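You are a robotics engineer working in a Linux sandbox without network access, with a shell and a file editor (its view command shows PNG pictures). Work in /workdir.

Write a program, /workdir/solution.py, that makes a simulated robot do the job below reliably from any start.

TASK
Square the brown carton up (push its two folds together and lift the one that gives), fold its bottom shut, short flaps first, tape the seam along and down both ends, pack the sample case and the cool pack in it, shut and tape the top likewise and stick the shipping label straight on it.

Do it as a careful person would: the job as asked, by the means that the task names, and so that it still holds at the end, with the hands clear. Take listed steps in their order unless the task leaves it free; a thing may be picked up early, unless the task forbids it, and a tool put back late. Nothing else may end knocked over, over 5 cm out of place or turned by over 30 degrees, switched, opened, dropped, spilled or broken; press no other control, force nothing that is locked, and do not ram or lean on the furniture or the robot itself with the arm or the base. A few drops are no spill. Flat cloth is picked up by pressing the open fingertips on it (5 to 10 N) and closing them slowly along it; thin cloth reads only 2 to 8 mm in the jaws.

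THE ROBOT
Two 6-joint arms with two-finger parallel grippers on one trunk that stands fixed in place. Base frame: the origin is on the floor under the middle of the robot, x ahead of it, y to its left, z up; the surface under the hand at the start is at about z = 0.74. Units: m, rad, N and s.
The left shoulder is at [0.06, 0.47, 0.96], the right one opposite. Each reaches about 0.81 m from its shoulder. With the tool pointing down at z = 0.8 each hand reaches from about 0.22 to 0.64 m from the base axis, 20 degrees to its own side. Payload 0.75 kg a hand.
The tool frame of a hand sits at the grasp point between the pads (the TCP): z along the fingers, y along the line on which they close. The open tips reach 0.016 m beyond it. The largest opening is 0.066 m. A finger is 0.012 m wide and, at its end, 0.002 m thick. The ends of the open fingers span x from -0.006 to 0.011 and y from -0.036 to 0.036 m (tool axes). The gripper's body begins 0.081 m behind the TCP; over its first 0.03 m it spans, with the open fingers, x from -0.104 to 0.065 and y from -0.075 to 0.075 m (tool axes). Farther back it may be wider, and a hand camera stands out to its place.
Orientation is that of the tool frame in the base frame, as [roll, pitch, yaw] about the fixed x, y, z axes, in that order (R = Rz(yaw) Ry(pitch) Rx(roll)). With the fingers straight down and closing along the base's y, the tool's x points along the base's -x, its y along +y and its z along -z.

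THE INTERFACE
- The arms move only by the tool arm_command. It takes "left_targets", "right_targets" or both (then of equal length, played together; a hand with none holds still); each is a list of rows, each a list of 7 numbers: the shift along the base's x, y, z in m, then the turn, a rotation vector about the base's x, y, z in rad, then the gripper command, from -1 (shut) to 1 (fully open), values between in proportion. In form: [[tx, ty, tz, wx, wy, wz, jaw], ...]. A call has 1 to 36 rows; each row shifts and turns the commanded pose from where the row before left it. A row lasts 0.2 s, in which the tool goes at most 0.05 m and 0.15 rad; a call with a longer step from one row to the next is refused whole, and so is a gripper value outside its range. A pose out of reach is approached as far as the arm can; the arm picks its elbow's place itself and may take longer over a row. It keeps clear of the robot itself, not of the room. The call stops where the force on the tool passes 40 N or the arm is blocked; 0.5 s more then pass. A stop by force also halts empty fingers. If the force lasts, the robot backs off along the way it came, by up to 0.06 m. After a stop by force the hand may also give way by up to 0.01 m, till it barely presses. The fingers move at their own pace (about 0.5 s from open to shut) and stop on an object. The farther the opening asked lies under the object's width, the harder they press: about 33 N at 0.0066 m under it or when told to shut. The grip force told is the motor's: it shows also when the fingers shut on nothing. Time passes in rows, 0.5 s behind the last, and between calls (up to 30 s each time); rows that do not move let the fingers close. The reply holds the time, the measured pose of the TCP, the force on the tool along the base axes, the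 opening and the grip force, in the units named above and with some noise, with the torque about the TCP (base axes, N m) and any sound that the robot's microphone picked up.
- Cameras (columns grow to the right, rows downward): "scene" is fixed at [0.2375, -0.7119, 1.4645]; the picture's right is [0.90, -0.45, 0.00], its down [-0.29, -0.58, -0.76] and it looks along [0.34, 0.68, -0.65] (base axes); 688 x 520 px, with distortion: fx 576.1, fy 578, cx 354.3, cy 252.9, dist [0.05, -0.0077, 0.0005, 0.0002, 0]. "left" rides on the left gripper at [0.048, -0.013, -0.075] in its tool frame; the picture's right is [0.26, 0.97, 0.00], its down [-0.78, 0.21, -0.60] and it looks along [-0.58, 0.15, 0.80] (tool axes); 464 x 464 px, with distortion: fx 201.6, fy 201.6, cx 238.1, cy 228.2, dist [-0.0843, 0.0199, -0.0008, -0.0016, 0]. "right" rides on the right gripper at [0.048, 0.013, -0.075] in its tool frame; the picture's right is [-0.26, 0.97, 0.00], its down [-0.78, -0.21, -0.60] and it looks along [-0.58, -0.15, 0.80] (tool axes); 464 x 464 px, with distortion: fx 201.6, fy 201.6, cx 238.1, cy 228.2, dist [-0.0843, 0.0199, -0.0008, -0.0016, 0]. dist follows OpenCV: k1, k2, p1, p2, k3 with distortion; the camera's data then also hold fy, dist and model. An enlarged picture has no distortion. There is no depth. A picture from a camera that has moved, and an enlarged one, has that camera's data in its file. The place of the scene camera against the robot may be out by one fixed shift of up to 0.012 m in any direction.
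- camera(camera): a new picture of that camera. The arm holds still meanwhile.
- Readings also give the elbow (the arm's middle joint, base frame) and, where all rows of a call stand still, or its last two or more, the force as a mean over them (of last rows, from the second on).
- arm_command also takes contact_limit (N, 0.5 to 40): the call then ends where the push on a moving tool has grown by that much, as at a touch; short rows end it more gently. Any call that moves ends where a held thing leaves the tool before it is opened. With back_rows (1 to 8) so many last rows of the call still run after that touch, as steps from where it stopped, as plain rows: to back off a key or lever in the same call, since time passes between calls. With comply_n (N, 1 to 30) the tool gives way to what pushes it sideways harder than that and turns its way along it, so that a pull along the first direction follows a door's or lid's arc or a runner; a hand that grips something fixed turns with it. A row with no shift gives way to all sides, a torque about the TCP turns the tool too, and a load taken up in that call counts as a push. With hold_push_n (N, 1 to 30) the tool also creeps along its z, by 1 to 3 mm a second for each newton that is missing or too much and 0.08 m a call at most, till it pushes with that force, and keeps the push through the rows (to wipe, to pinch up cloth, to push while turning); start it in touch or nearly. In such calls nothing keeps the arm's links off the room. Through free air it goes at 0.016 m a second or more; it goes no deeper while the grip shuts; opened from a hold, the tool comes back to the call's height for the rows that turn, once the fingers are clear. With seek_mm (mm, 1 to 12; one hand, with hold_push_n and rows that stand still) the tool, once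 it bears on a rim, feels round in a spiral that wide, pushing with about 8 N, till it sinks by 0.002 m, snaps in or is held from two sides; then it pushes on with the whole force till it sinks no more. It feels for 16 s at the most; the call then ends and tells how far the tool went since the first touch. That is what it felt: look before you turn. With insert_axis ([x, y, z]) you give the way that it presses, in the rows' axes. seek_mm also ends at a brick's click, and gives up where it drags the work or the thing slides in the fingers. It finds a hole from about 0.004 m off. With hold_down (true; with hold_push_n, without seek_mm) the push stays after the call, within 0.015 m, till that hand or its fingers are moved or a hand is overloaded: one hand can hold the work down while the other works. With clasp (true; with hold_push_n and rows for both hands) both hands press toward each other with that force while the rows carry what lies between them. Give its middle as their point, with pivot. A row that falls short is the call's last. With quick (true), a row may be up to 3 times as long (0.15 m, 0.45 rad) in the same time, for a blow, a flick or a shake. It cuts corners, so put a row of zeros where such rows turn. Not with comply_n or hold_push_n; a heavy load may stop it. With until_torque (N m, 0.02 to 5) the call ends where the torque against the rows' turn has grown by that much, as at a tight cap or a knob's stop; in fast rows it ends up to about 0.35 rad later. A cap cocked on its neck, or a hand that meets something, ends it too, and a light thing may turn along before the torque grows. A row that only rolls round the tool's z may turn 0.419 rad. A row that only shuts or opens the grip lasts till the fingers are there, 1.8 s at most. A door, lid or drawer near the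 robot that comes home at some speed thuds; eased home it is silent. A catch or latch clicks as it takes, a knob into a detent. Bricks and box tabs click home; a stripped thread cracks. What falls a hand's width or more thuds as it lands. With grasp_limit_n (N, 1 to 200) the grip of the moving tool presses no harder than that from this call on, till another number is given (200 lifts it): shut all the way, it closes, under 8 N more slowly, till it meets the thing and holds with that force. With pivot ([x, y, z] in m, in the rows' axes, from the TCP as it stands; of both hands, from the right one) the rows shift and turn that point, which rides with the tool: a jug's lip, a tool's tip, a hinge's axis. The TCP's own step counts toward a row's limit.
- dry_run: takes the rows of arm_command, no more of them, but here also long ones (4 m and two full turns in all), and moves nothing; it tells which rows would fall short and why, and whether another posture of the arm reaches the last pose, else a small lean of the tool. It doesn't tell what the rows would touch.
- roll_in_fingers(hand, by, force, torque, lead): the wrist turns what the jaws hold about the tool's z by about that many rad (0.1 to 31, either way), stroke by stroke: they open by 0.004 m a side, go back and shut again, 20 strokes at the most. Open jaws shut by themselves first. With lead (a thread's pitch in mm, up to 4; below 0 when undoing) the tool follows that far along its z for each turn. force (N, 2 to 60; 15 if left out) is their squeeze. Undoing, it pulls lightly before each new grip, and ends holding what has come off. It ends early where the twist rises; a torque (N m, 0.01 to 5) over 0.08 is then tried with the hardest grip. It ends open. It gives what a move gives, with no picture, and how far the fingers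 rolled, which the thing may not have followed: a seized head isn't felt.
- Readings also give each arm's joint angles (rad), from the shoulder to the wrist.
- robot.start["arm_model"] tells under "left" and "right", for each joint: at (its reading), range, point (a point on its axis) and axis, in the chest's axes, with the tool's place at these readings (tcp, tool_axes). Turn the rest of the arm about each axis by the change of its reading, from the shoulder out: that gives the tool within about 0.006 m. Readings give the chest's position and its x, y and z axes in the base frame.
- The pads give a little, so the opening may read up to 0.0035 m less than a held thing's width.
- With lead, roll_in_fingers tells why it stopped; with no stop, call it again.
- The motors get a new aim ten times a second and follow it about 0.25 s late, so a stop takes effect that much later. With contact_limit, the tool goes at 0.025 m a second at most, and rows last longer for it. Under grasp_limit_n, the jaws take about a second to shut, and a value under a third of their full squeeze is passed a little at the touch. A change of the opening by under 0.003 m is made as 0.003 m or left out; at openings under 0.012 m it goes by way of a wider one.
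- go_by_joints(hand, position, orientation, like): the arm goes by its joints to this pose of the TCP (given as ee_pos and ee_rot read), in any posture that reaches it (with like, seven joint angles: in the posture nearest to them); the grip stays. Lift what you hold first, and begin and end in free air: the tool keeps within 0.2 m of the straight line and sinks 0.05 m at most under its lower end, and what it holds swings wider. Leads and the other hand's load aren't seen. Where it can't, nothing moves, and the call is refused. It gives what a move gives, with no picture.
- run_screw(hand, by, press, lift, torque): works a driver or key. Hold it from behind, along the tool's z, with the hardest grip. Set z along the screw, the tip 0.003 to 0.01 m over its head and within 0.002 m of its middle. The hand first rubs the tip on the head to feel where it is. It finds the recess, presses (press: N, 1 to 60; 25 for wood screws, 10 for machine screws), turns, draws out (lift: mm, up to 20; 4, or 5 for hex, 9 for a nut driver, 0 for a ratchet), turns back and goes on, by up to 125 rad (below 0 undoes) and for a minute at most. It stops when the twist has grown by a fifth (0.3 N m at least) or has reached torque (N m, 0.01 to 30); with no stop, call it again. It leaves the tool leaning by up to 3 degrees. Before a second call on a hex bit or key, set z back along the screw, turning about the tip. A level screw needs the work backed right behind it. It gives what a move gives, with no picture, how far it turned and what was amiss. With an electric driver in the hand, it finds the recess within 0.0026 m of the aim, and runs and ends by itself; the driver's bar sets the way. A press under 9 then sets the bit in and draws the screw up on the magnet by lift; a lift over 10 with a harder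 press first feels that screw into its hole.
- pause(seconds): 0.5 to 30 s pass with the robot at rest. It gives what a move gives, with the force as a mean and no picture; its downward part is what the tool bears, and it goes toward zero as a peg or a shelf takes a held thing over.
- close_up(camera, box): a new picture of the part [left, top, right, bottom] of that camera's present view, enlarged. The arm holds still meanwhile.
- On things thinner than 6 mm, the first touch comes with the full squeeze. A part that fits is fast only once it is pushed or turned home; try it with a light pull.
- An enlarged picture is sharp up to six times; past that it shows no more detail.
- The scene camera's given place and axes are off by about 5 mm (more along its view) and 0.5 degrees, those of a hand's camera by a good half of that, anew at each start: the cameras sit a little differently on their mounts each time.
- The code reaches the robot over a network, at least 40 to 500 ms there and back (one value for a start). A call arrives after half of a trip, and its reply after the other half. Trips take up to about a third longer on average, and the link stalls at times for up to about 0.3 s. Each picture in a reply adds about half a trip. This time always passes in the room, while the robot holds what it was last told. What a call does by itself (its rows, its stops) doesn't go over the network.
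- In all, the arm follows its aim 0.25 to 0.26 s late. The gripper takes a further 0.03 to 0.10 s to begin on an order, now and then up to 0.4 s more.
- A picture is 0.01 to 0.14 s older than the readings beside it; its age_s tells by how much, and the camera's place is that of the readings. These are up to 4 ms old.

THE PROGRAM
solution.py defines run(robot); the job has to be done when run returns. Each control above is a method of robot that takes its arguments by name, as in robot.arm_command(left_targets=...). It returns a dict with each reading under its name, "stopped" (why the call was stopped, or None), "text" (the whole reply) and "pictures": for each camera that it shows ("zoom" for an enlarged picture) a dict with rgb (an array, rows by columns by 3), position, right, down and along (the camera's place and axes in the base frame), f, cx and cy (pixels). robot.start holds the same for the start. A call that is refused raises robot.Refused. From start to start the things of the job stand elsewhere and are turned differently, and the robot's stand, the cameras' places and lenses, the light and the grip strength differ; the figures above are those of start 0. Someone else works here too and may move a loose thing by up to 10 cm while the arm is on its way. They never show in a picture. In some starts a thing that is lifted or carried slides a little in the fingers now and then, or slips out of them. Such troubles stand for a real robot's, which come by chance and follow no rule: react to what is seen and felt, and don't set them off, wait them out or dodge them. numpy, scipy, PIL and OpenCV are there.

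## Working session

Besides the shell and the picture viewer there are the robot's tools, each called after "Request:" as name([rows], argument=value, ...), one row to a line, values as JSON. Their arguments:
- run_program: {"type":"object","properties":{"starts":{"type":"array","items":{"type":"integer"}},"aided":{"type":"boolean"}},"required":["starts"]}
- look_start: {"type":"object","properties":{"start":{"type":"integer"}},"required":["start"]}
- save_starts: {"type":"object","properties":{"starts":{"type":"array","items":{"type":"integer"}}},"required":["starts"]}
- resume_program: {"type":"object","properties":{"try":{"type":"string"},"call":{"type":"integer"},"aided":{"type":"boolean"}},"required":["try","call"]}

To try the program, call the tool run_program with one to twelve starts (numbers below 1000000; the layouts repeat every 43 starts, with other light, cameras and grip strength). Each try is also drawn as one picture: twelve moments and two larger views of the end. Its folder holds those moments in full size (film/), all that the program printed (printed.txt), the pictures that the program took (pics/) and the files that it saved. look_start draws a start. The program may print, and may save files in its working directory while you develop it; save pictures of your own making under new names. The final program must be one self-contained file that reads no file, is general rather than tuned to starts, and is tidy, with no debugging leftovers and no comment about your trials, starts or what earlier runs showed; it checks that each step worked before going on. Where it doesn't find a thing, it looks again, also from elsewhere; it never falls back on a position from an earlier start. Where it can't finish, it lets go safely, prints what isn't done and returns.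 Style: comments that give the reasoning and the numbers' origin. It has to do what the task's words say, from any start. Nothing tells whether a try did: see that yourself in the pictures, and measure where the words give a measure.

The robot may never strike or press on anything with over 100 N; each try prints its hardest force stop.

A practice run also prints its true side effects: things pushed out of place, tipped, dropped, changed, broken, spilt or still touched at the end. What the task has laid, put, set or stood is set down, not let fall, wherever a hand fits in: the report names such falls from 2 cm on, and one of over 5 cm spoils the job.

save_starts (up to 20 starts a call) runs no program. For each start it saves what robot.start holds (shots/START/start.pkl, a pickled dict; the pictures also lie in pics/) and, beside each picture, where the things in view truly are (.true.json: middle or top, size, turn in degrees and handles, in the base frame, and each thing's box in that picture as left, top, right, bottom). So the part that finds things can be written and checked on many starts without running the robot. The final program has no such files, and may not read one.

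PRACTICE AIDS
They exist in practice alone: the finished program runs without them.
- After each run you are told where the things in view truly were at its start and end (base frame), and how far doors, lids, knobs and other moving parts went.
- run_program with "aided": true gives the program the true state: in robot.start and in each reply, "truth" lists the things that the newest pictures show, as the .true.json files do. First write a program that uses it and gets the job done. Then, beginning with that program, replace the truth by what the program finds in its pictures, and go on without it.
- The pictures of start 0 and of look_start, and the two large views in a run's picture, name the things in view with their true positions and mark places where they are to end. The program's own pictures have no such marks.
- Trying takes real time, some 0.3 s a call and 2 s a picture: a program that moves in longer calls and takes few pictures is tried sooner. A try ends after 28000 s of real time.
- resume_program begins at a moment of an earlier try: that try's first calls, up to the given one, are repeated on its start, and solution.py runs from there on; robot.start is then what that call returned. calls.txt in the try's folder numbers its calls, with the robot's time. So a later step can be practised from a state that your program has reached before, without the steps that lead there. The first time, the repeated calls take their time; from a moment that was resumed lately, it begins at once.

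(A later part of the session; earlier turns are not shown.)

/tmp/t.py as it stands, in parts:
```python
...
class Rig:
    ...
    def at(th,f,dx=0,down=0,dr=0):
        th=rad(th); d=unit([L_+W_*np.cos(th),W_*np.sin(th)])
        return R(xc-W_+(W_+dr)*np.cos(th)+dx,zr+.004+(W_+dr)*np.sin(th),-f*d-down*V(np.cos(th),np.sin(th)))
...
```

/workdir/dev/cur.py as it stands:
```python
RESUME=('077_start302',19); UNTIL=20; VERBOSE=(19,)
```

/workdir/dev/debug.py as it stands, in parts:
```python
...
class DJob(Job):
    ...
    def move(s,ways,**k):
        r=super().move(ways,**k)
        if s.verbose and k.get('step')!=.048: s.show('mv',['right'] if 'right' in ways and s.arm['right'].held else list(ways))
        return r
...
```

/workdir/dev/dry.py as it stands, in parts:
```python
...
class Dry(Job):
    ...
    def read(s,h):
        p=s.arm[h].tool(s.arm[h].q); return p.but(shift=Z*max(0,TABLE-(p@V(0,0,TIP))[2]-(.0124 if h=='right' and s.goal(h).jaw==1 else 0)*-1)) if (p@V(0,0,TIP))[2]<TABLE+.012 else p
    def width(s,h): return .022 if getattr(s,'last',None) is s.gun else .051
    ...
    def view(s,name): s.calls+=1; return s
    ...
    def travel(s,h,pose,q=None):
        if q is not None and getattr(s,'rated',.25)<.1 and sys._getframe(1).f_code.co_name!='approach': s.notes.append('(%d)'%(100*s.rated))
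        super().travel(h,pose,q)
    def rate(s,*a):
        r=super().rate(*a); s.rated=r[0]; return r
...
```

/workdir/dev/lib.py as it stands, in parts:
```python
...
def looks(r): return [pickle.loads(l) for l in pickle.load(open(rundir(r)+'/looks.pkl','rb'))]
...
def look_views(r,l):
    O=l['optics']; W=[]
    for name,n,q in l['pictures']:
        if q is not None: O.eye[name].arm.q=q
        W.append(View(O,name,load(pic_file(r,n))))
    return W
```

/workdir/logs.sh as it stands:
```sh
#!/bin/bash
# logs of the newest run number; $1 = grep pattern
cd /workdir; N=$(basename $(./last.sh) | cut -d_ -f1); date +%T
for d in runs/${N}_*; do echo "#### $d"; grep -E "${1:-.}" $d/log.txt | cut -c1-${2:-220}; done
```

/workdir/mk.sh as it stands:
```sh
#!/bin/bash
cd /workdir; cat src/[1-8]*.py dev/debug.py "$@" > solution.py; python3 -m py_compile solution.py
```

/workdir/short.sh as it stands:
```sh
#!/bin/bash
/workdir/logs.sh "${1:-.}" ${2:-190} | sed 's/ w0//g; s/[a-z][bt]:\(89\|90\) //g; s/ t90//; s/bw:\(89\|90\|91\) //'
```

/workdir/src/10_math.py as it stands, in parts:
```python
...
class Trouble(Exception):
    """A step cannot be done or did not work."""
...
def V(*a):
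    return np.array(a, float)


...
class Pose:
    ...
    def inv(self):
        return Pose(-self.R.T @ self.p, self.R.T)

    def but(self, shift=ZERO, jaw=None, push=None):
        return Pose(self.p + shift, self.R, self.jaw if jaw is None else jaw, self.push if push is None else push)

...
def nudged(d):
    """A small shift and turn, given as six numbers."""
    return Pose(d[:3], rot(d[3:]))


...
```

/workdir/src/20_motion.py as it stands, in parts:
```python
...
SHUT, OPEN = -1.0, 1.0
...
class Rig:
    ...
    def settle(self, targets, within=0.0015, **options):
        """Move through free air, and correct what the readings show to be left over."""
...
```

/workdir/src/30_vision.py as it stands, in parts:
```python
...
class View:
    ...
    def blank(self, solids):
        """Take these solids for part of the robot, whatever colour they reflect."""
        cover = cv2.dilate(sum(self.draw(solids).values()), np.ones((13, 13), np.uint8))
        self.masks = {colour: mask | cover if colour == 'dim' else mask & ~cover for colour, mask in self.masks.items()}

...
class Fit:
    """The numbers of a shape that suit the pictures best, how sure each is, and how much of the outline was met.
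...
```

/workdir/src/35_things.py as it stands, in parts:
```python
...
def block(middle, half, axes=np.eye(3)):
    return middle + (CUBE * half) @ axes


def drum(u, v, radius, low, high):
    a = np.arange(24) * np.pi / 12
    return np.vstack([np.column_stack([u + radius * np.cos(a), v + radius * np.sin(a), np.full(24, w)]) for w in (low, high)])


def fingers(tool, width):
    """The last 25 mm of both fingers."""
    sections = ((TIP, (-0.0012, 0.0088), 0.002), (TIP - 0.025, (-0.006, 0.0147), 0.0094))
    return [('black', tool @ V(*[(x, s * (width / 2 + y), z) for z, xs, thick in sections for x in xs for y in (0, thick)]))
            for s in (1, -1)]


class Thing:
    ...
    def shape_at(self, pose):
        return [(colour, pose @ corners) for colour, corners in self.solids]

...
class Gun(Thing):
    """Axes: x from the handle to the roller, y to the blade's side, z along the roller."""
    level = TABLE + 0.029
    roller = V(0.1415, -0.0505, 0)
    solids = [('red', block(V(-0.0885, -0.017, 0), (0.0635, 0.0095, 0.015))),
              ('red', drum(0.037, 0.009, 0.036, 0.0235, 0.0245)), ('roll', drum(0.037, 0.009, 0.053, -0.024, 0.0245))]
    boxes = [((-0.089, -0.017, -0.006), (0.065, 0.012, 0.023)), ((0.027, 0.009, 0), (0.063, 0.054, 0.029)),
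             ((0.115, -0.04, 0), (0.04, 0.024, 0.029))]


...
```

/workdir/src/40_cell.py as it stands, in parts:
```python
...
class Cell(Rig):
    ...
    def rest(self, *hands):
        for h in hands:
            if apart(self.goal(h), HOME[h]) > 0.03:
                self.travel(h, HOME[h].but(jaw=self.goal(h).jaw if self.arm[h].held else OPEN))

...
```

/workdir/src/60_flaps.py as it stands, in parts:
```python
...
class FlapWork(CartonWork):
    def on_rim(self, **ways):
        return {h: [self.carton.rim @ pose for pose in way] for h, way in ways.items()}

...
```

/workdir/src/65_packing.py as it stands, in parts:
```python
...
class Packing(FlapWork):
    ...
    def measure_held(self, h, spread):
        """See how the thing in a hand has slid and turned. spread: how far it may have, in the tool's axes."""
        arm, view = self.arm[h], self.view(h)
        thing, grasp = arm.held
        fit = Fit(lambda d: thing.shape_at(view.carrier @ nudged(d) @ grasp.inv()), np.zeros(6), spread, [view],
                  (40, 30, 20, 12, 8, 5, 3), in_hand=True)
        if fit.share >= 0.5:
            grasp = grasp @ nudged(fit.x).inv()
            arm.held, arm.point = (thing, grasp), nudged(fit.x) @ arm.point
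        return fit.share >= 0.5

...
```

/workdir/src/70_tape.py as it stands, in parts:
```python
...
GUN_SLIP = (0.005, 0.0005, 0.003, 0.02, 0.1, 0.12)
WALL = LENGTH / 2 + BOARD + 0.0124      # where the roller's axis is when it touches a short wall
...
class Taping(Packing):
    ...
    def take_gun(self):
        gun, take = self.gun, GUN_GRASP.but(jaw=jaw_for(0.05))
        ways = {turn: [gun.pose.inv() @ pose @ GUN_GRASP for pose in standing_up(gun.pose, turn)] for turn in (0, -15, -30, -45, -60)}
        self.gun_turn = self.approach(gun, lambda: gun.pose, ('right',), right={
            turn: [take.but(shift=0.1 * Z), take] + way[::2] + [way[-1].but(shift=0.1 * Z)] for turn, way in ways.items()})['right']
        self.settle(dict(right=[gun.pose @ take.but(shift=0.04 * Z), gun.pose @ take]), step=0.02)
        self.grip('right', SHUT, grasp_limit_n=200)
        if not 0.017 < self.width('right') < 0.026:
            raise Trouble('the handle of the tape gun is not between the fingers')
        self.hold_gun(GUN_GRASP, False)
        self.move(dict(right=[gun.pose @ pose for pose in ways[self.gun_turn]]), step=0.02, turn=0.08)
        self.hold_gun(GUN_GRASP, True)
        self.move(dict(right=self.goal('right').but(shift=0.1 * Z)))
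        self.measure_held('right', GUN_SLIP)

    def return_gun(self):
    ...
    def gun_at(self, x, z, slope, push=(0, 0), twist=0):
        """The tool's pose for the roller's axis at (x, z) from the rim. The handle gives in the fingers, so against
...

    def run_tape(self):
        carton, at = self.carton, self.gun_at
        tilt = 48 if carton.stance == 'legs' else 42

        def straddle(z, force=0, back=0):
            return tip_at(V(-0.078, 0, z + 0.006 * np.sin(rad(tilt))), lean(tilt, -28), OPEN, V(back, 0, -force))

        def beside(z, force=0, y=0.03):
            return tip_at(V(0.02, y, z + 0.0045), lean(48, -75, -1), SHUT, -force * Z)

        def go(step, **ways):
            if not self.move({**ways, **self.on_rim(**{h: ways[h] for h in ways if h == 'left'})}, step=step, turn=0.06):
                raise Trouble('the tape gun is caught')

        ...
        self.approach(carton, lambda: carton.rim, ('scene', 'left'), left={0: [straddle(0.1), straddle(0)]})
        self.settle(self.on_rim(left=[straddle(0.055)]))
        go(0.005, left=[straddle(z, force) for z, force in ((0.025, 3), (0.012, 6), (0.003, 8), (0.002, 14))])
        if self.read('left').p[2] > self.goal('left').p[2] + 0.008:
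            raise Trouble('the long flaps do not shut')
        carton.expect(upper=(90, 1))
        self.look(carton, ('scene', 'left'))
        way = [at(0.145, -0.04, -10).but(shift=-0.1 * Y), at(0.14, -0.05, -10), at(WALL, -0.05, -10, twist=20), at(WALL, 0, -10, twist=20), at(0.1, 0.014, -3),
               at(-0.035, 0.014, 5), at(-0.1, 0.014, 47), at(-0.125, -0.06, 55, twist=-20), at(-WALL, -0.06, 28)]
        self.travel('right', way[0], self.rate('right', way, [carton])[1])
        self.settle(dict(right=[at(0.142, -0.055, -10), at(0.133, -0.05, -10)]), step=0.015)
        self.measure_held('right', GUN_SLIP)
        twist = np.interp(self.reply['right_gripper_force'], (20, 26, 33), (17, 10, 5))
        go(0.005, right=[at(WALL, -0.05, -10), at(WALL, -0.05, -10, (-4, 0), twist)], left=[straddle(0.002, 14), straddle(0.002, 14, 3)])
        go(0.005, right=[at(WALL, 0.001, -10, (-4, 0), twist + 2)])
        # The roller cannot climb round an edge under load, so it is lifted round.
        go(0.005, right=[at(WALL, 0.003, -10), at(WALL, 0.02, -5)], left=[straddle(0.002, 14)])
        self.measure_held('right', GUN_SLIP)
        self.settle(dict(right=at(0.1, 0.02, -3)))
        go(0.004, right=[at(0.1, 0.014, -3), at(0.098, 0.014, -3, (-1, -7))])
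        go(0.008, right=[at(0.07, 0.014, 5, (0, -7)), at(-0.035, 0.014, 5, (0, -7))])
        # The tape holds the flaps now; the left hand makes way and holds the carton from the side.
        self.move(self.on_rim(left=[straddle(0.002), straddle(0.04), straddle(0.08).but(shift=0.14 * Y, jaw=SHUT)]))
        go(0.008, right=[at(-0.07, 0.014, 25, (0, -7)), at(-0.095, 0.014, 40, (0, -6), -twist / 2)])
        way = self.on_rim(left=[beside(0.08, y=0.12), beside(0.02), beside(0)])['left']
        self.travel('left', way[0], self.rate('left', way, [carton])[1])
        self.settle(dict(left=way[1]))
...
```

```bash
cd /workdir; python3 - <<'E'
import re
def sub(f,a,b):
    s=open(f).read(); assert s.count(a)==1,(f,a,s.count(a)); open(f,'w').write(s.replace(a,b))
sub('src/35_things.py','''    solids = [('red', block(V(-0.0885, -0.017, 0), (0.0635, 0.0095, 0.015))),
              ('red', drum(0.037, 0.009, 0.036, 0.0235, 0.0245)), ('roll', drum(0.037, 0.009, 0.053, -0.024, 0.0245))]
''','''    solids = [('red', np.vstack([block(V(-0.0885, -0.017, 0), (0.0635, *half)) for half in ((0.009, 0.0135), (0.011, 0.0115))])),
              ('red', drum(0.037, 0.009, 0.0355, 0.0235, 0.0245)), ('roll', drum(0.037, 0.009, 0.053, -0.024, 0.0245))]
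''')
sub('src/65_packing.py','''        fit = Fit(lambda d: thing.shape_at(view.carrier @ nudged(d) @ grasp.inv()), np.zeros(6), spread, [view],
                  (40, 30, 20, 12, 8, 5, 3), in_hand=True)
''','''        view.blank(fingers(view.carrier, self.width(h)))
        # The gun's roll is left out: it is too like the card behind it.
        fit = Fit(lambda d: thing.shape_at(view.carrier @ nudged(d) @ grasp.inv())[:2], np.zeros(6), spread, [view],
                  (40, 30, 20, 12, 8, 5, 3, 3), in_hand=True)
''')
s=open('src/70_tape.py').read()
a=s.index("        self.settle(dict(right=at(0.1, 0.02, -3)))"); b=s.index("        self.measure_held('right', GUN_SLIP)\n        go(0.005, right=[at(-0.128")
s=s[:a]+'''        self.settle(dict(right=at(0.092, 0.022, 0)))
        self.roll_along((0.091, 0.091, 0.09, 0.06, 0.015, -0.035))
        # The tape holds the flaps now; the left hand makes way and holds the carton from the side.
        self.move(self.on_rim(left=[straddle(0.002), straddle(0.04), straddle(0.08).but(shift=0.14 * Y, jaw=SHUT)]))
        way = self.on_rim(left=[beside(0.08, y=0.13), beside(0.02), beside(0)])['left']
        self.travel('left', way[0], self.rate('left', way, [carton])[1])
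        self.settle(dict(left=way[1]))
        go(0.005, left=[beside(0.002), beside(0.002, 16)])
        self.roll_along((-0.07, -0.1))
        go(0.005, right=[at(-0.1, self.level, 3), at(-0.104, self.level + 0.006, 3)])
        go(0.03, right=[at(-0.115, 0.022, 35), at(-0.13, 0.016, 55)])
'''+s[b:]
s=s.replace("def beside(z, force=0, y=0.03):","def beside(z, force=0, y=0.05):")
s=s.replace('''    def run_tape(self):
''','''    def roll_along(self, stops):
        """Roll along the top. A millimetre makes 2 N here, so the level is taken from where the hand comes to rest."""
        for x in stops:
            pose = self.gun_at(x, self.level, 3, (0, -10))
            if not self.move(dict(right=pose), step=0.008):
                raise Trouble('the tape gun is caught')
            self.level += self.read('right').p[2] - pose.p[2]
            if abs(self.level - 0.014) > 0.012:
                raise Trouble('the roller is not on the carton')

    def run_tape(self):
''')
s=s.replace("        self.roll_along((0.091,","        self.level = 0.016\n        self.roll_along((0.091,")
s=s.replace("go(0.005, right=[at(WALL, 0.001, -10, (-4, 0), twist + 2)])","go(0.005, right=[at(WALL, -0.004, -10, (-4, 0), twist + 2)])")
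s=s.replace("go(0.005, right=[at(WALL, 0.003, -10), at(WALL, 0.02, -5)]","go(0.005, right=[at(WALL, 0, -10), at(WALL, 0.022, -5)]")
s=s.replace("at(-0.035, 0.014, 5), at(-0.1, 0.014, 47),","at(-0.1, 0.014, 3), at(-0.13, 0.016, 55),")
open('src/70_tape.py','w').write(s)
E
cat > /tmp/x.py <<'E'
exec(open('/workdir/dev/lib.py').read())
for run in ('074','075','076','077'):
    for l in looks(run):
        th=l['thing']
        if th.name!='carton' or l['n']%5==0:
            try: W=look_views(run,l)
            except Exception as e: continue
            f=Fit(th.shape,th.x,th.loose,W); print(run,l['n'],th.name,'%.2f/%d -> %.2f/%d'%(l['fit'].share,l['fit'].met,f.share,f.met),(1e3*(f.x-th.x)[:2]).round(1))
E
python3 /tmp/x.py; OMP_NUM_THREADS=1 python3 dev/dry.py 0 1 2 3 10 24
```

```text
074 70 carton 0.75/181 -> 0.85/201 [ 0.2 -0.3]
074 85 carton 0.95/253 -> 0.94/279 [ 0.1 -0.2]
074 90 carton 0.95/244 -> 0.95/254 [-0.1  0.4]
074 152 tape gun 0.85/140 -> 0.84/141 [0.4 0.6]
074 160 carton 0.94/245 -> 0.94/247 [ 0.1 -0. ]
074 204 tape gun 0.84/147 -> 0.82/146 [-0.2  0.9]
075 245 carton 0.91/176 -> 0.92/200 [0.3 0.1]
075 250 carton 0.85/192 -> 0.83/201 [-0.1 -0.1]
075 280 cool pack 1.00/115 -> 1.00/123 [-0.  -0.1]
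075 303 cool pack 1.00/82 -> 1.00/85 [-0.  0.]
075 318 cool pack 1.00/12 -> 1.00/49 [3.5 2.4]
075 322 sample case 0.95/80 -> 0.98/86 [0.1 0.1]
075 344 sample case 0.84/78 -> 0.85/78 [-0.  0.]
076 303 cool pack 1.00/81 -> 1.00/81 [-0.  0.]
076 319 cool pack 1.00/39 -> 1.00/39 [-0.  0.]
076 323 sample case 0.95/82 -> 0.95/82 [0.  0.1]
076 344 sample case 0.83/80 -> 0.84/80 [-0.  0.]
076 361 sample case 0.92/58 -> 0.92/58 [0.1 0.1]
076 435 carton 0.94/340 -> 0.94/340 [0.2 0.1]
077 439 tape gun 0.83/140 -> 0.85/143 [0.3 0. ]
077 455 carton 0.99/213 -> 0.99/213 [0.1 0.1]
077 490 tape gun 0.86/154 -> 0.86/153 [0.1 0.8]
077 495 shipping label 0.91/118 -> 0.91/118 [-0.3  0. ]
10: TQ70 <tape>
24: 12/7 <square t>
```

```bash
cd /workdir; echo "VERBOSE=(6,19)" > dev/cur.py; ./mk.sh dev/cur.py
```

```text
(no output)
```

Request:
run_program(starts=[302,1000,1010,1017,1003,1024], aided=true)

```text
start 302: the program ran to its end; ended at 69 s after 48 calls; force stops 0; side effects: none; picture: runs/079_start302/film.png
truly, at the start (base frame, m): brown carton middle [0.386, -0.147, 0.742], turned -78.0 degrees; sample case middle [0.446, 0.139, 0.771], turned -103.0 degrees; brown carton inside top [0.342, -0.156, 0.816], turned -78.0 degrees; cool pack middle [0.344, 0.163, 0.761], turned -103.0 degrees; shipping label middle [0.586, 0.09, 0.815], turned -79.0 degrees; cold goods tray middle [0.395, 0.151, 0.748], turned -103.0 degrees; brown carton back wall middle [0.416, -0.288, 0.751], turned to 178.0 degrees (shut 90.0, open 0.0); brown carton back bottom flap middle [0.331, -0.307, 0.751], turned to 0.0 degrees (shut 90.0, open 0.0); brown carton front bottom flap middle [0.3, -0.165, 0.742], turned to 0.0 degrees (shut 90.0, open 0.0); brown carton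 left wall middle [0.379, -0.115, 0.748], turned to 2.0 degrees (shut 90.0, open 0.0); brown carton left bottom flap middle [0.297, -0.132, 0.748], turned to 0.0 degrees (shut 90.0, open 0.0); brown carton left top flap middle [0.46, -0.097, 0.748], turned to 0.0 degrees (shut 90.0, open 0.0); brown carton back top flap middle [0.502, -0.27, 0.751], turned to 0.0 degrees (shut 90.0, open 0.0); brown carton front top flap middle [0.471, -0.128, 0.742], turned to 0.0 degrees (shut 90.0, open 0.0); label feeder middle [0.612, 0.095, 0.777], turned -79.0 degrees; red tape gun middle [0.47, -0.502, 0.769], turned 4.0 degrees
truly, at the end (base frame, m): brown carton middle [0.349, -0.128, 0.742], turned -79.0 degrees; sample case middle [0.446, 0.139, 0.771], turned -103.0 degrees; brown carton inside top [0.305, -0.136, 0.816], turned -79.0 degrees; cool pack middle [0.344, 0.163, 0.761], turned -103.0 degrees; shipping label middle [0.586, 0.09, 0.815], turned -79.0 degrees; brown carton right wall middle [0.382, -0.302, 0.744], turned to 2.0 degrees (shut 90.0, open 0.0); brown carton back wall middle [0.376, -0.27, 0.751], turned to 178.0 degrees (shut 90.0, open 0.0); brown carton left wall middle [0.343, -0.096, 0.748], turned to 2.0 degrees (shut 90.0, open 0.0); brown carton right bottom flap middle [0.3, -0.318, 0.744], turned to -0.0 degrees (shut 90.0, open 0.0); brown carton right top flap middle [0.464, -0.287, 0.744], turned to -0.0 degrees (shut 90.0, open 0.0); brown carton left bottom flap middle [0.261, -0.111, 0.748], turned to 0.0 degrees (shut 90.0, open 0.0); brown carton left top flap middle [0.425, -0.08, 0.748], turned to 0.0 degrees (shut 90.0, open 0.0); brown carton back bottom flap middle [0.29, -0.286, 0.751], turned to 0.0 degrees (shut 90.0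, open 0.0); brown carton back top flap middle [0.462, -0.254, 0.751], turned to 0.0 degrees (shut 90.0, open 0.0); brown carton front bottom flap middle [0.263, -0.144, 0.742], turned to 0.1 degrees (shut 90.0, open 0.0); brown carton front top flap middle [0.435, -0.111, 0.742], turned to 0.0 degrees (shut 90.0, open 0.0)
truly, parts that move: brown carton back wall turns from 90 (shut) to 0 (open) degrees: 178 at the start, 178 to 178 on the way, 178 at the end; brown carton back bottom flap turns from 90 (shut) to 0 (open) degrees: 0 at the start, 0 to 0 on the way, 0 at the end; brown carton front bottom flap turns from 90 (shut) to 0 (open) degrees: 0 at the start, 0 to 0.1 on the way, 0.1 at the end; brown carton left wall turns from 90 (shut) to 0 (open) degrees: 2 at the start, 2 to 2 on the way, 2 at the end; brown carton left bottom flap turns from 90 (shut) to 0 (open) degrees: 0 at the start, 0 to 0 on the way, 0 at the end; brown carton left top flap turns from 90 (shut) to 0 (open) degrees: 0 at the start, 0 to 0 on the way, 0 at the end; brown carton back top flap turns from 90 (shut) to 0 (open) degrees: 0 at the start, 0 to 0 on the way, 0 at the end; brown carton front top flap turns from 90 (shut) to 0 (open) degrees: 0 at the start, 0 to 0 on the way, 0 at the end

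start 1000: the program ran to its end; ended at 237 s after 111 calls; force stops 0; side effects: none; picture: runs/079_start1000/film.png
truly, at the start (base frame, m): brown carton middle [0.41, 0.012, 0.742], turned -97.0 degrees; sample case middle [0.365, 0.249, 0.771], turned 95.0 degrees; brown carton inside top [0.366, 0.018, 0.816], turned -97.0 degrees; cool pack middle [0.469, 0.258, 0.761], turned 95.0 degrees; shipping label middle [0.604, 0.242, 0.815], turned -86.0 degrees; brown carton back bottom flap middle [0.306, -0.121, 0.751], turned to 0.0 degrees (shut 90.0, open 0.0); brown carton back wall middle [0.393, -0.131, 0.751], turned to 178.0 degrees (shut 90.0, open 0.0); cold goods tray middle [0.417, 0.253, 0.748], turned 95.0 degrees; brown carton front bottom flap middle [0.323, 0.023, 0.742], turned to 0.0 degrees (shut 90.0, open 0.0); brown carton back top flap middle [0.48, -0.142, 0.751], turned to 0.0 degrees (shut 90.0, open 0.0); brown carton left bottom flap middle [0.331, 0.055, 0.748], turned to 0.0 degrees (shut 90.0, open 0.0); brown carton left wall middle [0.414, 0.045, 0.748], turned to 2.0 degrees (shut 90.0, open 0.0); brown carton front top flap middle [0.497, 0.002, 0.742], turned to 0.0 degrees (shut 90.0, open 0.0); brown carton left top flap middle [0.497, 0.035, 0.748], turned to 0.0 degrees (shut 90.0, open 0.0); label feeder middle [0.629, 0.243, 0.777], turned -86.0 degrees; red tape gun middle [0.472, -0.353, 0.769], turned -13.0 degrees
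truly, at the end (base frame, m): brown carton middle [0.306, -0.152, 0.864], turned -75.0 degrees; sample case middle [0.365, 0.249, 0.771], turned 95.0 degrees; brown carton inside top [0.378, -0.132, 0.909], turned -75.0 degrees; cool pack middle [0.469, 0.258, 0.761], turned 95.0 degrees; shipping label middle [0.604, 0.242, 0.815], turned -86.0 degrees; brown carton left bottom flap middle [0.36, -0.063, 0.917], turned to 79.9 degrees (shut 90.0, open 0.0); brown carton right bottom flap middle [0.395, -0.2, 0.917], turned to 80.5 degrees (shut 90.0, open 0.0); brown carton back bottom flap middle [0.449, -0.111, 0.952], turned to 0.0 degrees (shut 90.0, open 0.0); brown carton front bottom flap middle [0.306, -0.152, 0.952], turned to 0.1 degrees (shut 90.0, open 0.0); brown carton left wall middle [0.35, -0.028, 0.864], turned to 90.6 degrees (shut 90.0, open 0.0); brown carton right wall middle [0.405, -0.235, 0.864], turned to 90.6 degrees (shut 90.0, open 0.0); brown carton back wall middle [0.449, -0.111, 0.864], turned to 89.4 degrees (shut 90.0, open 0.0); brown carton left top flap middle [0.35, -0.028, 0.78], turned to 0.0 degrees (shut 90.0, open 0.0); brown carton right top flap middle [0.405, -0.235, 0.78], turned to -0.0 degrees (shut 90.0, open 0.0); brown carton back top flap middle [0.45, -0.111, 0.776], turned to -1.0 degrees (shut 90.0, open 0.0); brown carton front top flap middle [0.307, -0.151, 0.776], turned to 1.5 degrees (shut 90.0, open 0.0)
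truly, parts that move: brown carton back bottom flap turns from 90 (shut) to 0 (open) degrees: 0 at the start, 0 to 0 on the way, 0 at the end; brown carton back wall turns from 90 (shut) to 0 (open) degrees: 178 at the start, 45 to 178 on the way, 89.4 at the end; brown carton front bottom flap turns from 90 (shut) to 0 (open) degrees: 0 at the start, 0 to 0.1 on the way, 0.1 at the end; brown carton back top flap turns from 90 (shut) to 0 (open) degrees: 0 at the start, -1.6 to 0.4 on the way, -1 at the end; brown carton left bottom flap turns from 90 (shut) to 0 (open) degrees: 0 at the start, 0 to 133.1 on the way, 79.9 at the end; brown carton left wall turns from 90 (shut) to 0 (open) degrees: 2 at the start, 2 to 135 on the way, 90.6 at the end; brown carton front top flap turns from 90 (shut) to 0 (open) degrees: 0 at the start, -0.1 to 2.3 on the way, 1.5 at the end; brown carton left top flap turns from 90 (shut) to 0 (open) degrees: 0 at the start, 0 to 0 on the way, 0 at the end

start 1010: the program ran to its end; ended at 79 s after 71 calls; force stops 0; side effects: none; picture: runs/079_start1010/film.png
truly, at the start (base frame, m): brown carton middle [0.368, -0.186, 0.742], turned -82.0 degrees; sample case middle [0.37, 0.033, 0.771], turned -174.0 degrees; brown carton inside top [0.324, -0.192, 0.816], turned -82.0 degrees; cool pack middle [0.358, 0.137, 0.761], turned -174.0 degrees; shipping label middle [0.536, 0.033, 0.815], turned -81.0 degrees; brown carton left wall middle [0.364, -0.154, 0.748], turned to 2.0 degrees (shut 90.0, open 0.0); brown carton left bottom flap middle [0.281, -0.165, 0.748], turned to 0.0 degrees (shut 90.0, open 0.0); brown carton front bottom flap middle [0.282, -0.198, 0.742], turned to 0.0 degrees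 (shut 90.0, open 0.0); brown carton back wall middle [0.388, -0.33, 0.751], turned to 178.0 degrees (shut 90.0, open 0.0); brown carton left top flap middle [0.447, -0.143, 0.748], turned to 0.0 degrees (shut 90.0, open 0.0); brown carton front top flap middle [0.455, -0.174, 0.742], turned to 0.0 degrees (shut 90.0, open 0.0); brown carton back bottom flap middle [0.301, -0.342, 0.751], turned to 0.0 degrees (shut 90.0, open 0.0); brown carton back top flap middle [0.475, -0.318, 0.751], turned to 0.0 degrees (shut 90.0, open 0.0); cold goods tray middle [0.364, 0.085, 0.748], turned -174.0 degrees; label feeder middle [0.562, 0.037, 0.777], turned -81.0 degrees; red tape gun middle [0.386, -0.575, 0.769], turned -2.0 degrees
truly, at the end (base frame, m): brown carton middle [0.392, -0.176, 0.742], turned -71.0 degrees; sample case middle [0.37, 0.033, 0.771], turned -174.0 degrees; brown carton inside top [0.35, -0.191, 0.816], turned -71.0 degrees; cool pack middle [0.358, 0.137, 0.761], turned -174.0 degrees; shipping label middle [0.536, 0.033, 0.815], turned -81.0 degrees; brown carton back wall middle [0.44, -0.313, 0.751], turned to 178.0 degrees (shut 90.0, open 0.0); brown carton back bottom flap middle [0.357, -0.342, 0.751], turned to 0.0 degrees (shut 90.0, open 0.0); brown carton left wall middle [0.381, -0.146, 0.748], turned to 2.0 degrees (shut 90.0, open 0.0); brown carton front bottom flap middle [0.309, -0.205, 0.742], turned to 0.1 degrees (shut 90.0, open 0.0); brown carton back top flap middle [0.523, -0.284, 0.751], turned to 0.0 degrees (shut 90.0, open 0.0); brown carton front top flap middle [0.475, -0.147, 0.742], turned to 0.1 degrees (shut 90.0, open 0.0); brown carton left bottom flap middle [0.302, -0.173, 0.748], turned to 0.0 degrees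 (shut 90.0, open 0.0); brown carton left top flap middle [0.46, -0.118, 0.748], turned to 0.0 degrees (shut 90.0, open 0.0); cold goods tray middle [0.364, 0.085, 0.748], turned -174.0 degrees; red tape gun middle [0.386, -0.575, 0.769], turned -2.0 degrees; label feeder middle [0.562, 0.037, 0.777], turned -81.0 degrees
truly, parts that move: brown carton left wall turns from 90 (shut) to 0 (open) degrees: 2 at the start, 2 to 2 on the way, 2 at the end; brown carton left bottom flap turns from 90 (shut) to 0 (open) degrees: 0 at the start, 0 to 0 on the way, 0 at the end; brown carton front bottom flap turns from 90 (shut) to 0 (open) degrees: 0 at the start, 0 to 0.1 on the way, 0.1 at the end; brown carton back wall turns from 90 (shut) to 0 (open) degrees: 178 at the start, 178 to 178 on the way, 178 at the end; brown carton left top flap turns from 90 (shut) to 0 (open) degrees: 0 at the start, 0 to 0 on the way, 0 at the end; brown carton front top flap turns from 90 (shut) to 0 (open) degrees: 0 at the start, 0 to 0.1 on the way, 0.1 at the end; brown carton back bottom flap turns from 90 (shut) to 0 (open) degrees: 0 at the start, 0 to 0 on the way, 0 at the end; brown carton back top flap turns from 90 (shut) to 0 (open) degrees: 0 at the start, 0 to 0 on the way, 0 at the end

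start 1017: the program ran to its end; ended at 202 s after 112 calls; force stops 0; side effects: none; picture: runs/079_start1017/film.png
truly, at the start (base frame, m): brown carton middle [0.417, -0.078, 0.742], turned -90.0 degrees; sample case middle [0.383, 0.309, 0.771], turned 13.0 degrees; brown carton inside top [0.372, -0.078, 0.816], turned -90.0 degrees; cool pack middle [0.407, 0.207, 0.761], turned 13.0 degrees; shipping label middle [0.586, 0.14, 0.815], turned -90.0 degrees; brown carton left bottom flap middle [0.333, -0.045, 0.748], turned to 0.0 degrees (shut 90.0, open 0.0); brown carton front bottom flap middle [0.329, -0.078, 0.742], turned to 0.0 degrees (shut 90.0, open 0.0); brown carton left wall middle [0.417, -0.045, 0.748], turned to 2.0 degrees (shut 90.0, open 0.0); brown carton back bottom flap middle [0.329, -0.223, 0.751], turned to 0.0 degrees (shut 90.0, open 0.0); cold goods tray middle [0.395, 0.258, 0.748], turned 13.0 degrees; brown carton back wall middle [0.417, -0.223, 0.751], turned to 178.0 degrees (shut 90.0, open 0.0); brown carton left top flap middle [0.501, -0.045, 0.748], turned to 0.0 degrees (shut 90.0, open 0.0); brown carton front top flap middle [0.505, -0.078, 0.742], turned to 0.0 degrees (shut 90.0, open 0.0); label feeder middle [0.612, 0.14, 0.777], turned -90.0 degrees; brown carton back top flap middle [0.505, -0.223, 0.751], turned to 0.0 degrees (shut 90.0, open 0.0); teal scrub top middle [0.784, 0.429, 0.781], its own corners (two of the hem, then the upper outer ends) [[0.67, 0.435, 0.742], [0.801, 0.454, 0.741], [0.684, 0.328, 0.746], [0.713, 0.498, 0.741]], the middle of its top edge [0.917, 0.402, 0.743], 13% lying open
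truly, at the end (base frame, m): brown carton middle [0.298, -0.141, 0.864], turned -77.0 degrees; sample case middle [0.383, 0.309, 0.771], turned 13.0 degrees; brown carton inside top [0.37, -0.125, 0.909], turned -77.0 degrees; cool pack middle [0.407, 0.207, 0.761], turned 13.0 degrees; shipping label middle [0.586, 0.14, 0.815], turned -90.0 degrees; brown carton left bottom flap middle [0.354, -0.059, 0.918], turned to 79.1 degrees (shut 90.0, open 0.0); brown carton right bottom flap middle [0.388, -0.196, 0.917], turned to 79.8 degrees (shut 90.0, open 0.0); brown carton back bottom flap middle [0.445, -0.113, 0.952], turned to -0.9 degrees (shut 90.0, open 0.0); brown carton front bottom flap middle [0.298, -0.142, 0.952], turned to -0.7 degrees (shut 90.0, open 0.0); brown carton left wall middle [0.347, -0.023, 0.864], turned to 88.0 degrees (shut 90.0, open 0.0); brown carton right wall middle [0.395, -0.231, 0.864], turned to 88.0 degrees (shut 90.0, open 0.0); brown carton back wall middle [0.444, -0.113, 0.864], turned to 92.0 degrees (shut 90.0, open 0.0); brown carton left top flap middle [0.347, -0.023, 0.78], turned to 0.0 degrees (shut 90.0, open 0.0); brown carton right top flap middle [0.395, -0.232, 0.78], turned to -0.0 degrees (shut 90.0, open 0.0); brown carton back top flap middle [0.444, -0.113, 0.776], turned to -0.7 degrees (shut 90.0, open 0.0); brown carton front top flap middle [0.299, -0.141, 0.776], turned to 1.4 degrees (shut 90.0, open 0.0)
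truly, parts that move: brown carton left bottom flap turns from 90 (shut) to 0 (open) degrees: 0 at the start, 0 to 132.2 on the way, 79.1 at the end; brown carton front bottom flap turns from 90 (shut) to 0 (open) degrees: 0 at the start, -0.8 to 0.1 on the way, -0.7 at the end; brown carton left wall turns from 90 (shut) to 0 (open) degrees: 2 at the start, 2 to 134.8 on the way, 88 at the end; brown carton back bottom flap turns from 90 (shut) to 0 (open) degrees: 0 at the start, -1 to 0 on the way, -0.9 at the end; brown carton back wall turns from 90 (shut) to 0 (open) degrees: 178 at the start, 45.3 to 178 on the way, 92 at the end; brown carton left top flap turns from 90 (shut) to 0 (open) degrees: 0 at the start, 0 to 0 on the way, 0 at the end; brown carton front top flap turns from 90 (shut) to 0 (open) degrees: 0 at the start, -0.8 to 1.4 on the way, 1.4 at the end; brown carton back top flap turns from 90 (shut) to 0 (open) degrees: 0 at the start, -0.7 to 1.4 on the way, -0.7 at the end

start 1003: the program ran to its end; ended at 80 s after 66 calls; force stops 0; side effects: none; picture: runs/079_start1003/film.png
truly, at the start (base frame, m): brown carton middle [0.384, -0.048, 0.742], turned -53.0 degrees; sample case middle [0.418, 0.208, 0.771], turned -90.0 degrees; brown carton inside top [0.348, -0.074, 0.816], turned -53.0 degrees; cool pack middle [0.314, 0.208, 0.761], turned -90.0 degrees; shipping label middle [0.541, 0.204, 0.815], turned -73.0 degrees; brown carton left bottom flap middle [0.297, -0.071, 0.748], turned to 0.0 degrees (shut 90.0, open 0.0); label feeder middle [0.566, 0.212, 0.777], turned -73.0 degrees; brown carton front bottom flap middle [0.313, -0.1, 0.742], turned to 0.0 degrees (shut 90.0, open 0.0);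 brown carton left wall middle [0.364, -0.022, 0.748], turned to 2.0 degrees (shut 90.0, open 0.0); cold goods tray middle [0.366, 0.208, 0.748], turned -90.0 degrees; brown carton left top flap middle [0.431, 0.028, 0.748], turned to 0.0 degrees (shut 90.0, open 0.0); brown carton front top flap middle [0.454, 0.004, 0.742], turned to 0.0 degrees (shut 90.0, open 0.0); brown carton back bottom flap middle [0.4, -0.216, 0.751], turned to 0.0 degrees (shut 90.0, open 0.0); brown carton back wall middle [0.47, -0.164, 0.751], turned to 178.0 degrees (shut 90.0, open 0.0); brown carton back top flap middle [0.54, -0.112, 0.751], turned to 0.0 degrees (shut 90.0, open 0.0); teal scrub top middle [0.734, 0.479, 0.781], its own corners (two of the hem, then the upper outer ends) [[0.62, 0.485, 0.742], [0.751, 0.504, 0.741], [0.634, 0.378, 0.746], [0.663, 0.548, 0.741]], the middle of its top edge [0.867, 0.452, 0.743], 13% lying open
truly, at the end (base frame, m): brown carton middle [0.338, -0.027, 0.742], turned -70.0 degrees; sample case middle [0.418, 0.208, 0.771], turned -90.0 degrees; brown carton inside top [0.296, -0.042, 0.816], turned -70.0 degrees; cool pack middle [0.314, 0.208, 0.761], turned -90.0 degrees; shipping label middle [0.541, 0.204, 0.815], turned -73.0 degrees; brown carton back wall middle [0.388, -0.163, 0.751], turned to 178.0 degrees (shut 90.0, open 0.0); brown carton back bottom flap middle [0.306, -0.193, 0.751], turned to 0.0 degrees (shut 90.0, open 0.0); brown carton left wall middle [0.327, 0.004, 0.748], turned to 2.0 degrees (shut 90.0, open 0.0); brown carton front bottom flap middle [0.256, -0.057, 0.742], turned to 0.1 degrees (shut 90.0, open 0.0); brown carton back top flap middle [0.471, -0.132, 0.751], turned to 0.0 degrees (shut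 90.0, open 0.0); brown carton left bottom flap middle [0.248, -0.025, 0.748], turned to 0.0 degrees (shut 90.0, open 0.0); brown carton front top flap middle [0.42, 0.004, 0.742], turned to 0.1 degrees (shut 90.0, open 0.0); brown carton left top flap middle [0.406, 0.033, 0.748], turned to 0.0 degrees (shut 90.0, open 0.0); cold goods tray middle [0.366, 0.208, 0.748], turned -90.0 degrees; red tape gun middle [0.377, -0.392, 0.769], turned 0.0 degrees; label feeder middle [0.566, 0.212, 0.777], turned -73.0 degrees
truly, parts that move: brown carton left bottom flap turns from 90 (shut) to 0 (open) degrees: 0 at the start, 0 to 0 on the way, 0 at the end; brown carton front bottom flap turns from 90 (shut) to 0 (open) degrees: 0 at the start, 0 to 0.1 on the way, 0.1 at the end; brown carton left wall turns from 90 (shut) to 0 (open) degrees: 2 at the start, 2 to 2 on the way, 2 at the end; brown carton left top flap turns from 90 (shut) to 0 (open) degrees: 0 at the start, 0 to 0 on the way, 0 at the end; brown carton front top flap turns from 90 (shut) to 0 (open) degrees: 0 at the start, 0 to 0.1 on the way, 0.1 at the end; brown carton back bottom flap turns from 90 (shut) to 0 (open) degrees: 0 at the start, 0 to 0 on the way, 0 at the end; brown carton back wall turns from 90 (shut) to 0 (open) degrees: 178 at the start, 178 to 178 on the way, 178 at the end; brown carton back top flap turns from 90 (shut) to 0 (open) degrees: 0 at the start, 0 to 0 on the way, 0 at the end

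start 1024: the program ran to its end; ended at 84 s after 73 calls; force stops 0; side effects: none; picture: runs/079_start1024/film.png
truly, at the start (base frame, m): brown carton middle [0.37, 0.021, 0.742], turned -102.0 degrees; sample case middle [0.416, 0.245, 0.771], turned -96.0 degrees; brown carton inside top [0.326, 0.03, 0.816], turned -102.0 degrees; cool pack middle [0.313, 0.256, 0.761], turned -96.0 degrees; shipping label middle [0.553, 0.141, 0.815], turned -96.0 degrees; brown carton back wall middle [0.341, -0.121, 0.751], turned to 178.0 degrees (shut 90.0, open 0.0); brown carton back bottom flap middle [0.255, -0.103, 0.751], turned to 0.0 degrees (shut 90.0, open 0.0); brown carton back top flap middle [0.426, -0.138, 0.751], turned to 0.0 degrees (shut 90.0, open 0.0); brown carton left wall middle [0.376, 0.053, 0.748], turned to 2.0 degrees (shut 90.0, open 0.0); brown carton front bottom flap middle [0.284, 0.039, 0.742], turned to 0.0 degrees (shut 90.0, open 0.0); brown carton front top flap middle [0.456, 0.004, 0.742], turned to 0.0 degrees (shut 90.0, open 0.0); brown carton left bottom flap middle [0.294, 0.07, 0.748], turned to 0.0 degrees (shut 90.0, open 0.0); brown carton left top flap middle [0.458, 0.036, 0.748], turned to 0.0 degrees (shut 90.0, open 0.0); cold goods tray middle [0.364, 0.251, 0.748], turned -96.0 degrees; label feeder middle [0.579, 0.138, 0.777], turned -96.0 degrees; red tape gun middle [0.408, -0.411, 0.769], turned 9.0 degrees
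truly, at the end (base frame, m): brown carton middle [0.384, 0.01, 0.742], turned -88.0 degrees; sample case middle [0.416, 0.245, 0.771], turned -96.0 degrees; brown carton inside top [0.34, 0.008, 0.816], turned -88.0 degrees; cool pack middle [0.313, 0.256, 0.761], turned -96.0 degrees; shipping label middle [0.553, 0.141, 0.815], turned -96.0 degrees; brown carton back wall middle [0.388, -0.135, 0.751], turned to 178.0 degrees (shut 90.0, open 0.0); brown carton back top flap middle [0.476, -0.133, 0.751], turned to 0.0 degrees (shut 90.0, open 0.0); brown carton back bottom flap middle [0.301, -0.138, 0.751], turned to 0.0 degrees (shut 90.0, open 0.0); brown carton left wall middle [0.383, 0.042, 0.748], turned to 2.0 degrees (shut 90.0, open 0.0); brown carton front top flap middle [0.472, 0.012, 0.742], turned to 0.2 degrees (shut 90.0, open 0.0); brown carton front bottom flap middle [0.297, 0.007, 0.742], turned to 0.1 degrees (shut 90.0, open 0.0); brown carton left top flap middle [0.467, 0.045, 0.748], turned to 0.0 degrees (shut 90.0, open 0.0); brown carton left bottom flap middle [0.3, 0.04, 0.748], turned to 0.0 degrees (shut 90.0, open 0.0); label feeder middle [0.579, 0.138, 0.777], turned -96.0 degrees; cold goods tray middle [0.364, 0.251, 0.748], turned -96.0 degrees; red tape gun middle [0.408, -0.411, 0.769], turned 9.0 degrees
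truly, parts that move: brown carton back wall turns from 90 (shut) to 0 (open) degrees: 178 at the start, 178 to 178 on the way, 178 at the end; brown carton back bottom flap turns from 90 (shut) to 0 (open) degrees: 0 at the start, 0 to 0 on the way, 0 at the end; brown carton back top flap turns from 90 (shut) to 0 (open) degrees: 0 at the start, 0 to 0 on the way, 0 at the end; brown carton left wall turns from 90 (shut) to 0 (open) degrees: 2 at the start, 2 to 2 on the way, 2 at the end; brown carton front bottom flap turns from 90 (shut) to 0 (open) degrees: 0 at the start, 0 to 0.1 on the way, 0.1 at the end; brown carton front top flap turns from 90 (shut) to 0 (open) degrees: 0 at the start, 0 to 0.2 on the way, 0.2 at the end; brown carton left bottom flap turns from 90 (shut) to 0 (open) degrees: 0 at the start, 0 to 0 on the way, 0 at the end; brown carton left top flap turns from 90 (shut) to 0 (open) degrees: 0 at the start, 0 to 0 on the way, 0 at the end
```

```bash
cd /workdir; ./short.sh . 170 | grep -v "^== [01] " | awk '/^####/{n=0} {n++; print}' | grep -v "saw \(cool\|sample\|ship\|tape\)" | cut -c1-150
```

```text
12:11:37
#### runs/079_start1000
  [5] saw carton s 1.00/106 [418 31] -96 [2 0 0 0 0] e[8 19] 0.5 | bw:2 
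  [19] saw carton slrlllrrr 0.99/1081 [408 14] -97 [2 0 0 0 0] e[-2 2] 0.1 | bw:2 
  [19] MISSED tape gun slrlllrrr 0.65/246 0.64/244 0.65/247 
  [26] saw carton slr 0.97/260 [408 13] -97 [2 0 0 0 0] e[-2 1] 0.2 | bw:2 
  approach {'r': ((10, 0), 25)}
  [38] saw carton slr 0.97/260 [399 -5] -99 [2 0 0 0 0] e[-2 1] 0.0 | bw:2 
  [43] saw carton slr 0.98/300 [399 -5] -99 [2 0 0 0 0] e[-2 1] 0.0 | bw:2 
  approach {'l': (0.11, 14), 'r': (0.11, 18)}
  [64] saw carton slr 0.96/280 [383 -100] -99 [92 0 0 0 0] e[-2 1] 0.3 | 
== 2 turn it bottom up (call 64, t 129, real 221)
  [71] saw carton slr 0.84/274 [382 -100] -99 [93 0 0 0 0] e[-3 1] 0.2 | 
  approach {'l': (0, 20), 'r': (0, 13)}
  [85] saw carton slr 0.92/240 [376 -130] -75 [92 0 1 0 0] e[-3 1 -1] 0.0 | bw:92 
== 3 short flaps (call 85, t 181, real 300)
  [90] saw carton slr 0.96/300 [375 -130] -75 [93 -1 3 0 0] e[-3 1 -1] -0.1 | bw:92 
  approach {'l': (28, 22), 'r': (28, 25)}
  [108] saw carton slr 0.88/294 [376 -130] -75 [91 78 84 0 -1] e[-2 1 -1] 0.1 | bt:-1 ft:1 lb:79 rb:80 
TROUBLE 108 a short flap stands open [0.22 0.22 0.25 0.25 0.22 0.25]
  [108]  |l[350 -28 1021] e[2 -1 0] F[1 -1 -3] |r[401 -232 1020] e[-1 2 0] F[0 0 -4] C[306 -152 864] y-75 bt:-1 ft:1 lb:79 rb:80 
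#### runs/079_start1003
  [5] saw carton s 1.00/133 [388 -43] -53 [2 0 0 0 0] e[4 5] -0.4 | bw:2 
  [19] saw carton slrlllrrr 0.99/1133 [383 -46] -53 [2 0 0 0 0] e[-1 2] -0.5 | bw:2 
  [23] saw carton slr 0.97/274 [382 -47] -53 [2 0 0 0 0] e[-2 1] -0.4 | bw:2 
  approach {'r': ((10, 0), 25)}
  [33] saw carton slr 0.99/273 [340 -28] -68 [2 0 0 0 0] e[-1 1] 0.5 | bw:2 
  [37] saw carton slr 0.99/271 [340 -28] -68 [2 0 0 0 0] e[-1 1] 0.5 | bw:2 
  approach {'r': ((10, 0), 25)}
  [49] saw carton slr 1.00/270 [337 -26] -68 [2 0 0 0 0] e[-1 1] -0.4 | bw:2 
  [53] saw carton slr 0.99/269 [337 -26] -68 [2 0 0 0 0] e[-1 1] -0.4 | bw:2 
  approach {'r': ((10, 0), 25)}
  [63] saw carton slr 1.00/269 [337 -25] -70 [2 0 0 0 0] e[-1 2] 0.2 | bw:2 
TROUBLE 63 the left hand has no room to get at the carton [ 0.04 -0.11  0.04 -0.03  0.04 -0.  ]
  [63]  |l[306 180 1040] e[-2 3 1] F[0 0 0] w66 |r[347 -98 857] e[-1 1 -1] F[0 2 -4] w66 C[338 -27 742] y-70 t0 bw:2 
#### runs/079_start1010
  [5] saw carton s 1.00/115 [368 -189] -82 [2 0 0 0 0] e[0 -3] 0.2 | bw:2 
  [19] saw carton slrlllrrr 1.00/1111 [369 -186] -82 [2 0 0 0 0] e[1 0] -0.3 | bw:2 
  [19] MISSED cool pack slrlllrrr 0.60/78 0.60/78 0.60/78 
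  [26] saw carton slr 0.97/223 [369 -187] -82 [2 0 0 0 0] e[1 -1] -0.2 | bw:2 
  approach {'r': ((10, 0), 25)}
  [38] saw carton slr 0.97/224 [393 -177] -71 [2 0 0 0 0] e[0 0] -0.4 | bw:2 
  [42] saw carton slr 0.98/229 [393 -177] -71 [2 0 0 0 0] e[0 0] -0.4 | bw:2 
  approach {'r': ((10, 0), 25)}
  [53] saw carton slr 0.97/224 [392 -178] -71 [2 0 0 0 0] e[0 -1] 0.1 | bw:2 
  [57] saw carton slr 0.97/229 [392 -178] -71 [2 0 0 0 0] e[0 -1] 0.1 | bw:2 
  approach {'r': ((10, 0), 25)}
  [68] saw carton slr 0.97/225 [392 -178] -71 [2 0 0 0 0] e[0 -2] 0.4 | bw:2 
TROUBLE 68 the left hand has no room to get at the carton [-0.13 -0.13 -0.13 -0.22 -0.13 -0.03]
  [68]  |l[305 179 1036] e[-3 3 2] F[0 0 -1] w66 |r[407 -252 855] e[-2 -1 -3] F[0 -1 -4] w66 C[392 -176 742] y-71 t0 bw:2 
#### runs/079_start1017
  [5] saw carton s 1.00/86 [425 -84] -90 [2 0 0 0 0] e[8 -6] 0.0 | bw:2 
  [19] saw carton slrlllrrr 1.00/1024 [417 -78] -90 [2 0 0 0 0] e[0 0] -0.0 | bw:2 
  [23] saw carton slr 0.99/212 [417 -79] -90 [2 0 0 0 0] e[0 -1] -0.0 | bw:2 
  approach {'r': ((10, 0), 25)}
  [34] saw carton slr 0.98/232 [380 -80] -90 [2 0 0 0 0] e[0 -1] 0.1 | bw:2 
  [39] saw carton slr 1.00/291 [380 -80] -90 [2 0 0 0 0] e[0 -1] 0.1 | bw:2 
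  approach {'l': (0.08, 16), 'r': (0.08, 25)}
  [61] saw carton slr 0.97/266 [377 -146] -90 [91 0 0 0 0] e[0 0] 0.2 | 
== 2 turn it bottom up (call 61, t 107, real 180)
  [70] saw carton slr 0.92/243 [377 -147] -90 [92 0 0 0 0] e[0 -1] 0.3 | 
  approach {'l': (0, 25), 'r': (0, 25)}
  [85] saw carton slr 0.94/225 [374 -128] -73 [82 -1 1 0 0] e[-1 -1 -1] 0.4 | bt:1 bw:81 
== 3 short flaps (call 85, t 155, real 253)
  [90] saw carton slr 0.97/291 [374 -128] -74 [82 -1 1 0 0] e[-1 -1 -1] 0.2 | bt:1 bw:81 
  approach {'l': (28, 20), 'r': (28, 25)}
  [109] saw carton slr 0.87/293 [372 -128] -77 [88 77 85 -1 -1] e[1 -1 -1] -0.2 | bw:88 ft:1 lb:79 rb:79 
TROUBLE 109 a short flap stands open [0.19 0.19 0.25 0.25 0.2  0.25]
  [109]  |l[343 -26 1019] e[0 0 -1] F[0 -1 -3] |r[408 -231 1023] e[3 -1 2] F[0 0 -3] C[298 -141 864] y-77 bw:88 ft:1 lb:79 rb:79 
#### runs/079_start1024
  [5] saw carton s 1.00/115 [374 42] -101 [2 0 0 0 0] e[4 21] 0.6 | bw:2 
  [19] saw carton slrlllrrr 0.99/1113 [371 21] -101 [2 0 0 0 0] e[1 0] 0.5 | bw:2 
  [19] MISSED tape gun slrlllrrr 0.59/187 0.58/186 0.58/185 
  [26] saw carton slr 0.98/312 [370 21] -101 [2 0 0 0 0] e[0 0] 0.5 | bw:2 
  approach {'r': ((10, 0), 25)}
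  [38] saw carton slr 0.99/278 [393 13] -93 [2 0 0 0 0] e[1 -1] -0.3 | bw:2 
  [42] saw carton slr 0.97/274 [393 13] -93 [2 0 0 0 0] e[1 -1] -0.3 | bw:2 
  approach {'r': ((10, 0), 25)}
  [54] saw carton slr 0.98/280 [386 9] -89 [2 0 0 0 0] e[0 -1] 0.6 | bw:2 
  [58] saw carton slr 0.95/267 [386 8] -89 [2 0 0 0 0] e[0 -2] 0.6 | bw:2 
  approach {'r': ((10, 0), 25)}
  [70] saw carton slr 0.99/277 [385 9] -88 [2 0 0 0 0] e[1 -1] -0.2 | bw:2 
TROUBLE 70 the left hand has no room to get at the carton [ 0.24 -0.18  0.24 -0.21  0.23 -0.06]
  [70]  |l[305 181 1037] e[-2 3 2] F[0 0 0] w66 |r[388 -73 861] e[1 0 3] F[0 1 -3] w66 C[384 10 742] y-88 t0 bw:2 
#### runs/079_start302
  [5] saw carton s 1.00/117 [393 -139] -78 [2 0 0 0 0] e[7 8] 0.2 | bw:2 
  [19] saw carton slrlllrrr 1.00/1059 [389 -144] -78 [2 0 0 0 0] e[3 3] 0.1 | bw:2 
  [23] saw carton slr 0.97/237 [389 -145] -78 [2 0 0 0 0] e[3 2] 0.2 | bw:2 
  approach {'r': ((10, 0), 25)}
  [35] saw carton slr 0.96/235 [352 -127] -79 [2 0 0 0 0] e[3 1] -0.2 | bw:2 
  [40] saw carton slr 0.99/294 [352 -126] -79 [2 0 0 0 0] e[3 2] -0.4 | bw:2 
  approach {'l': (0.08, 16), 'r': (0.08, 25)}
TROUBLE 45 the fingers did not come down on the table beside the carton [-0.01  0.25  0.16  0.25  0.16  0.25]
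  [45]  |l[328 0 764] e[0 0 0] F[-1 1 0] |r[397 -362 768] e[0 0 0] F[0 0 4] w65 C[349 -128 742] y-79 t0 bw:2 
```

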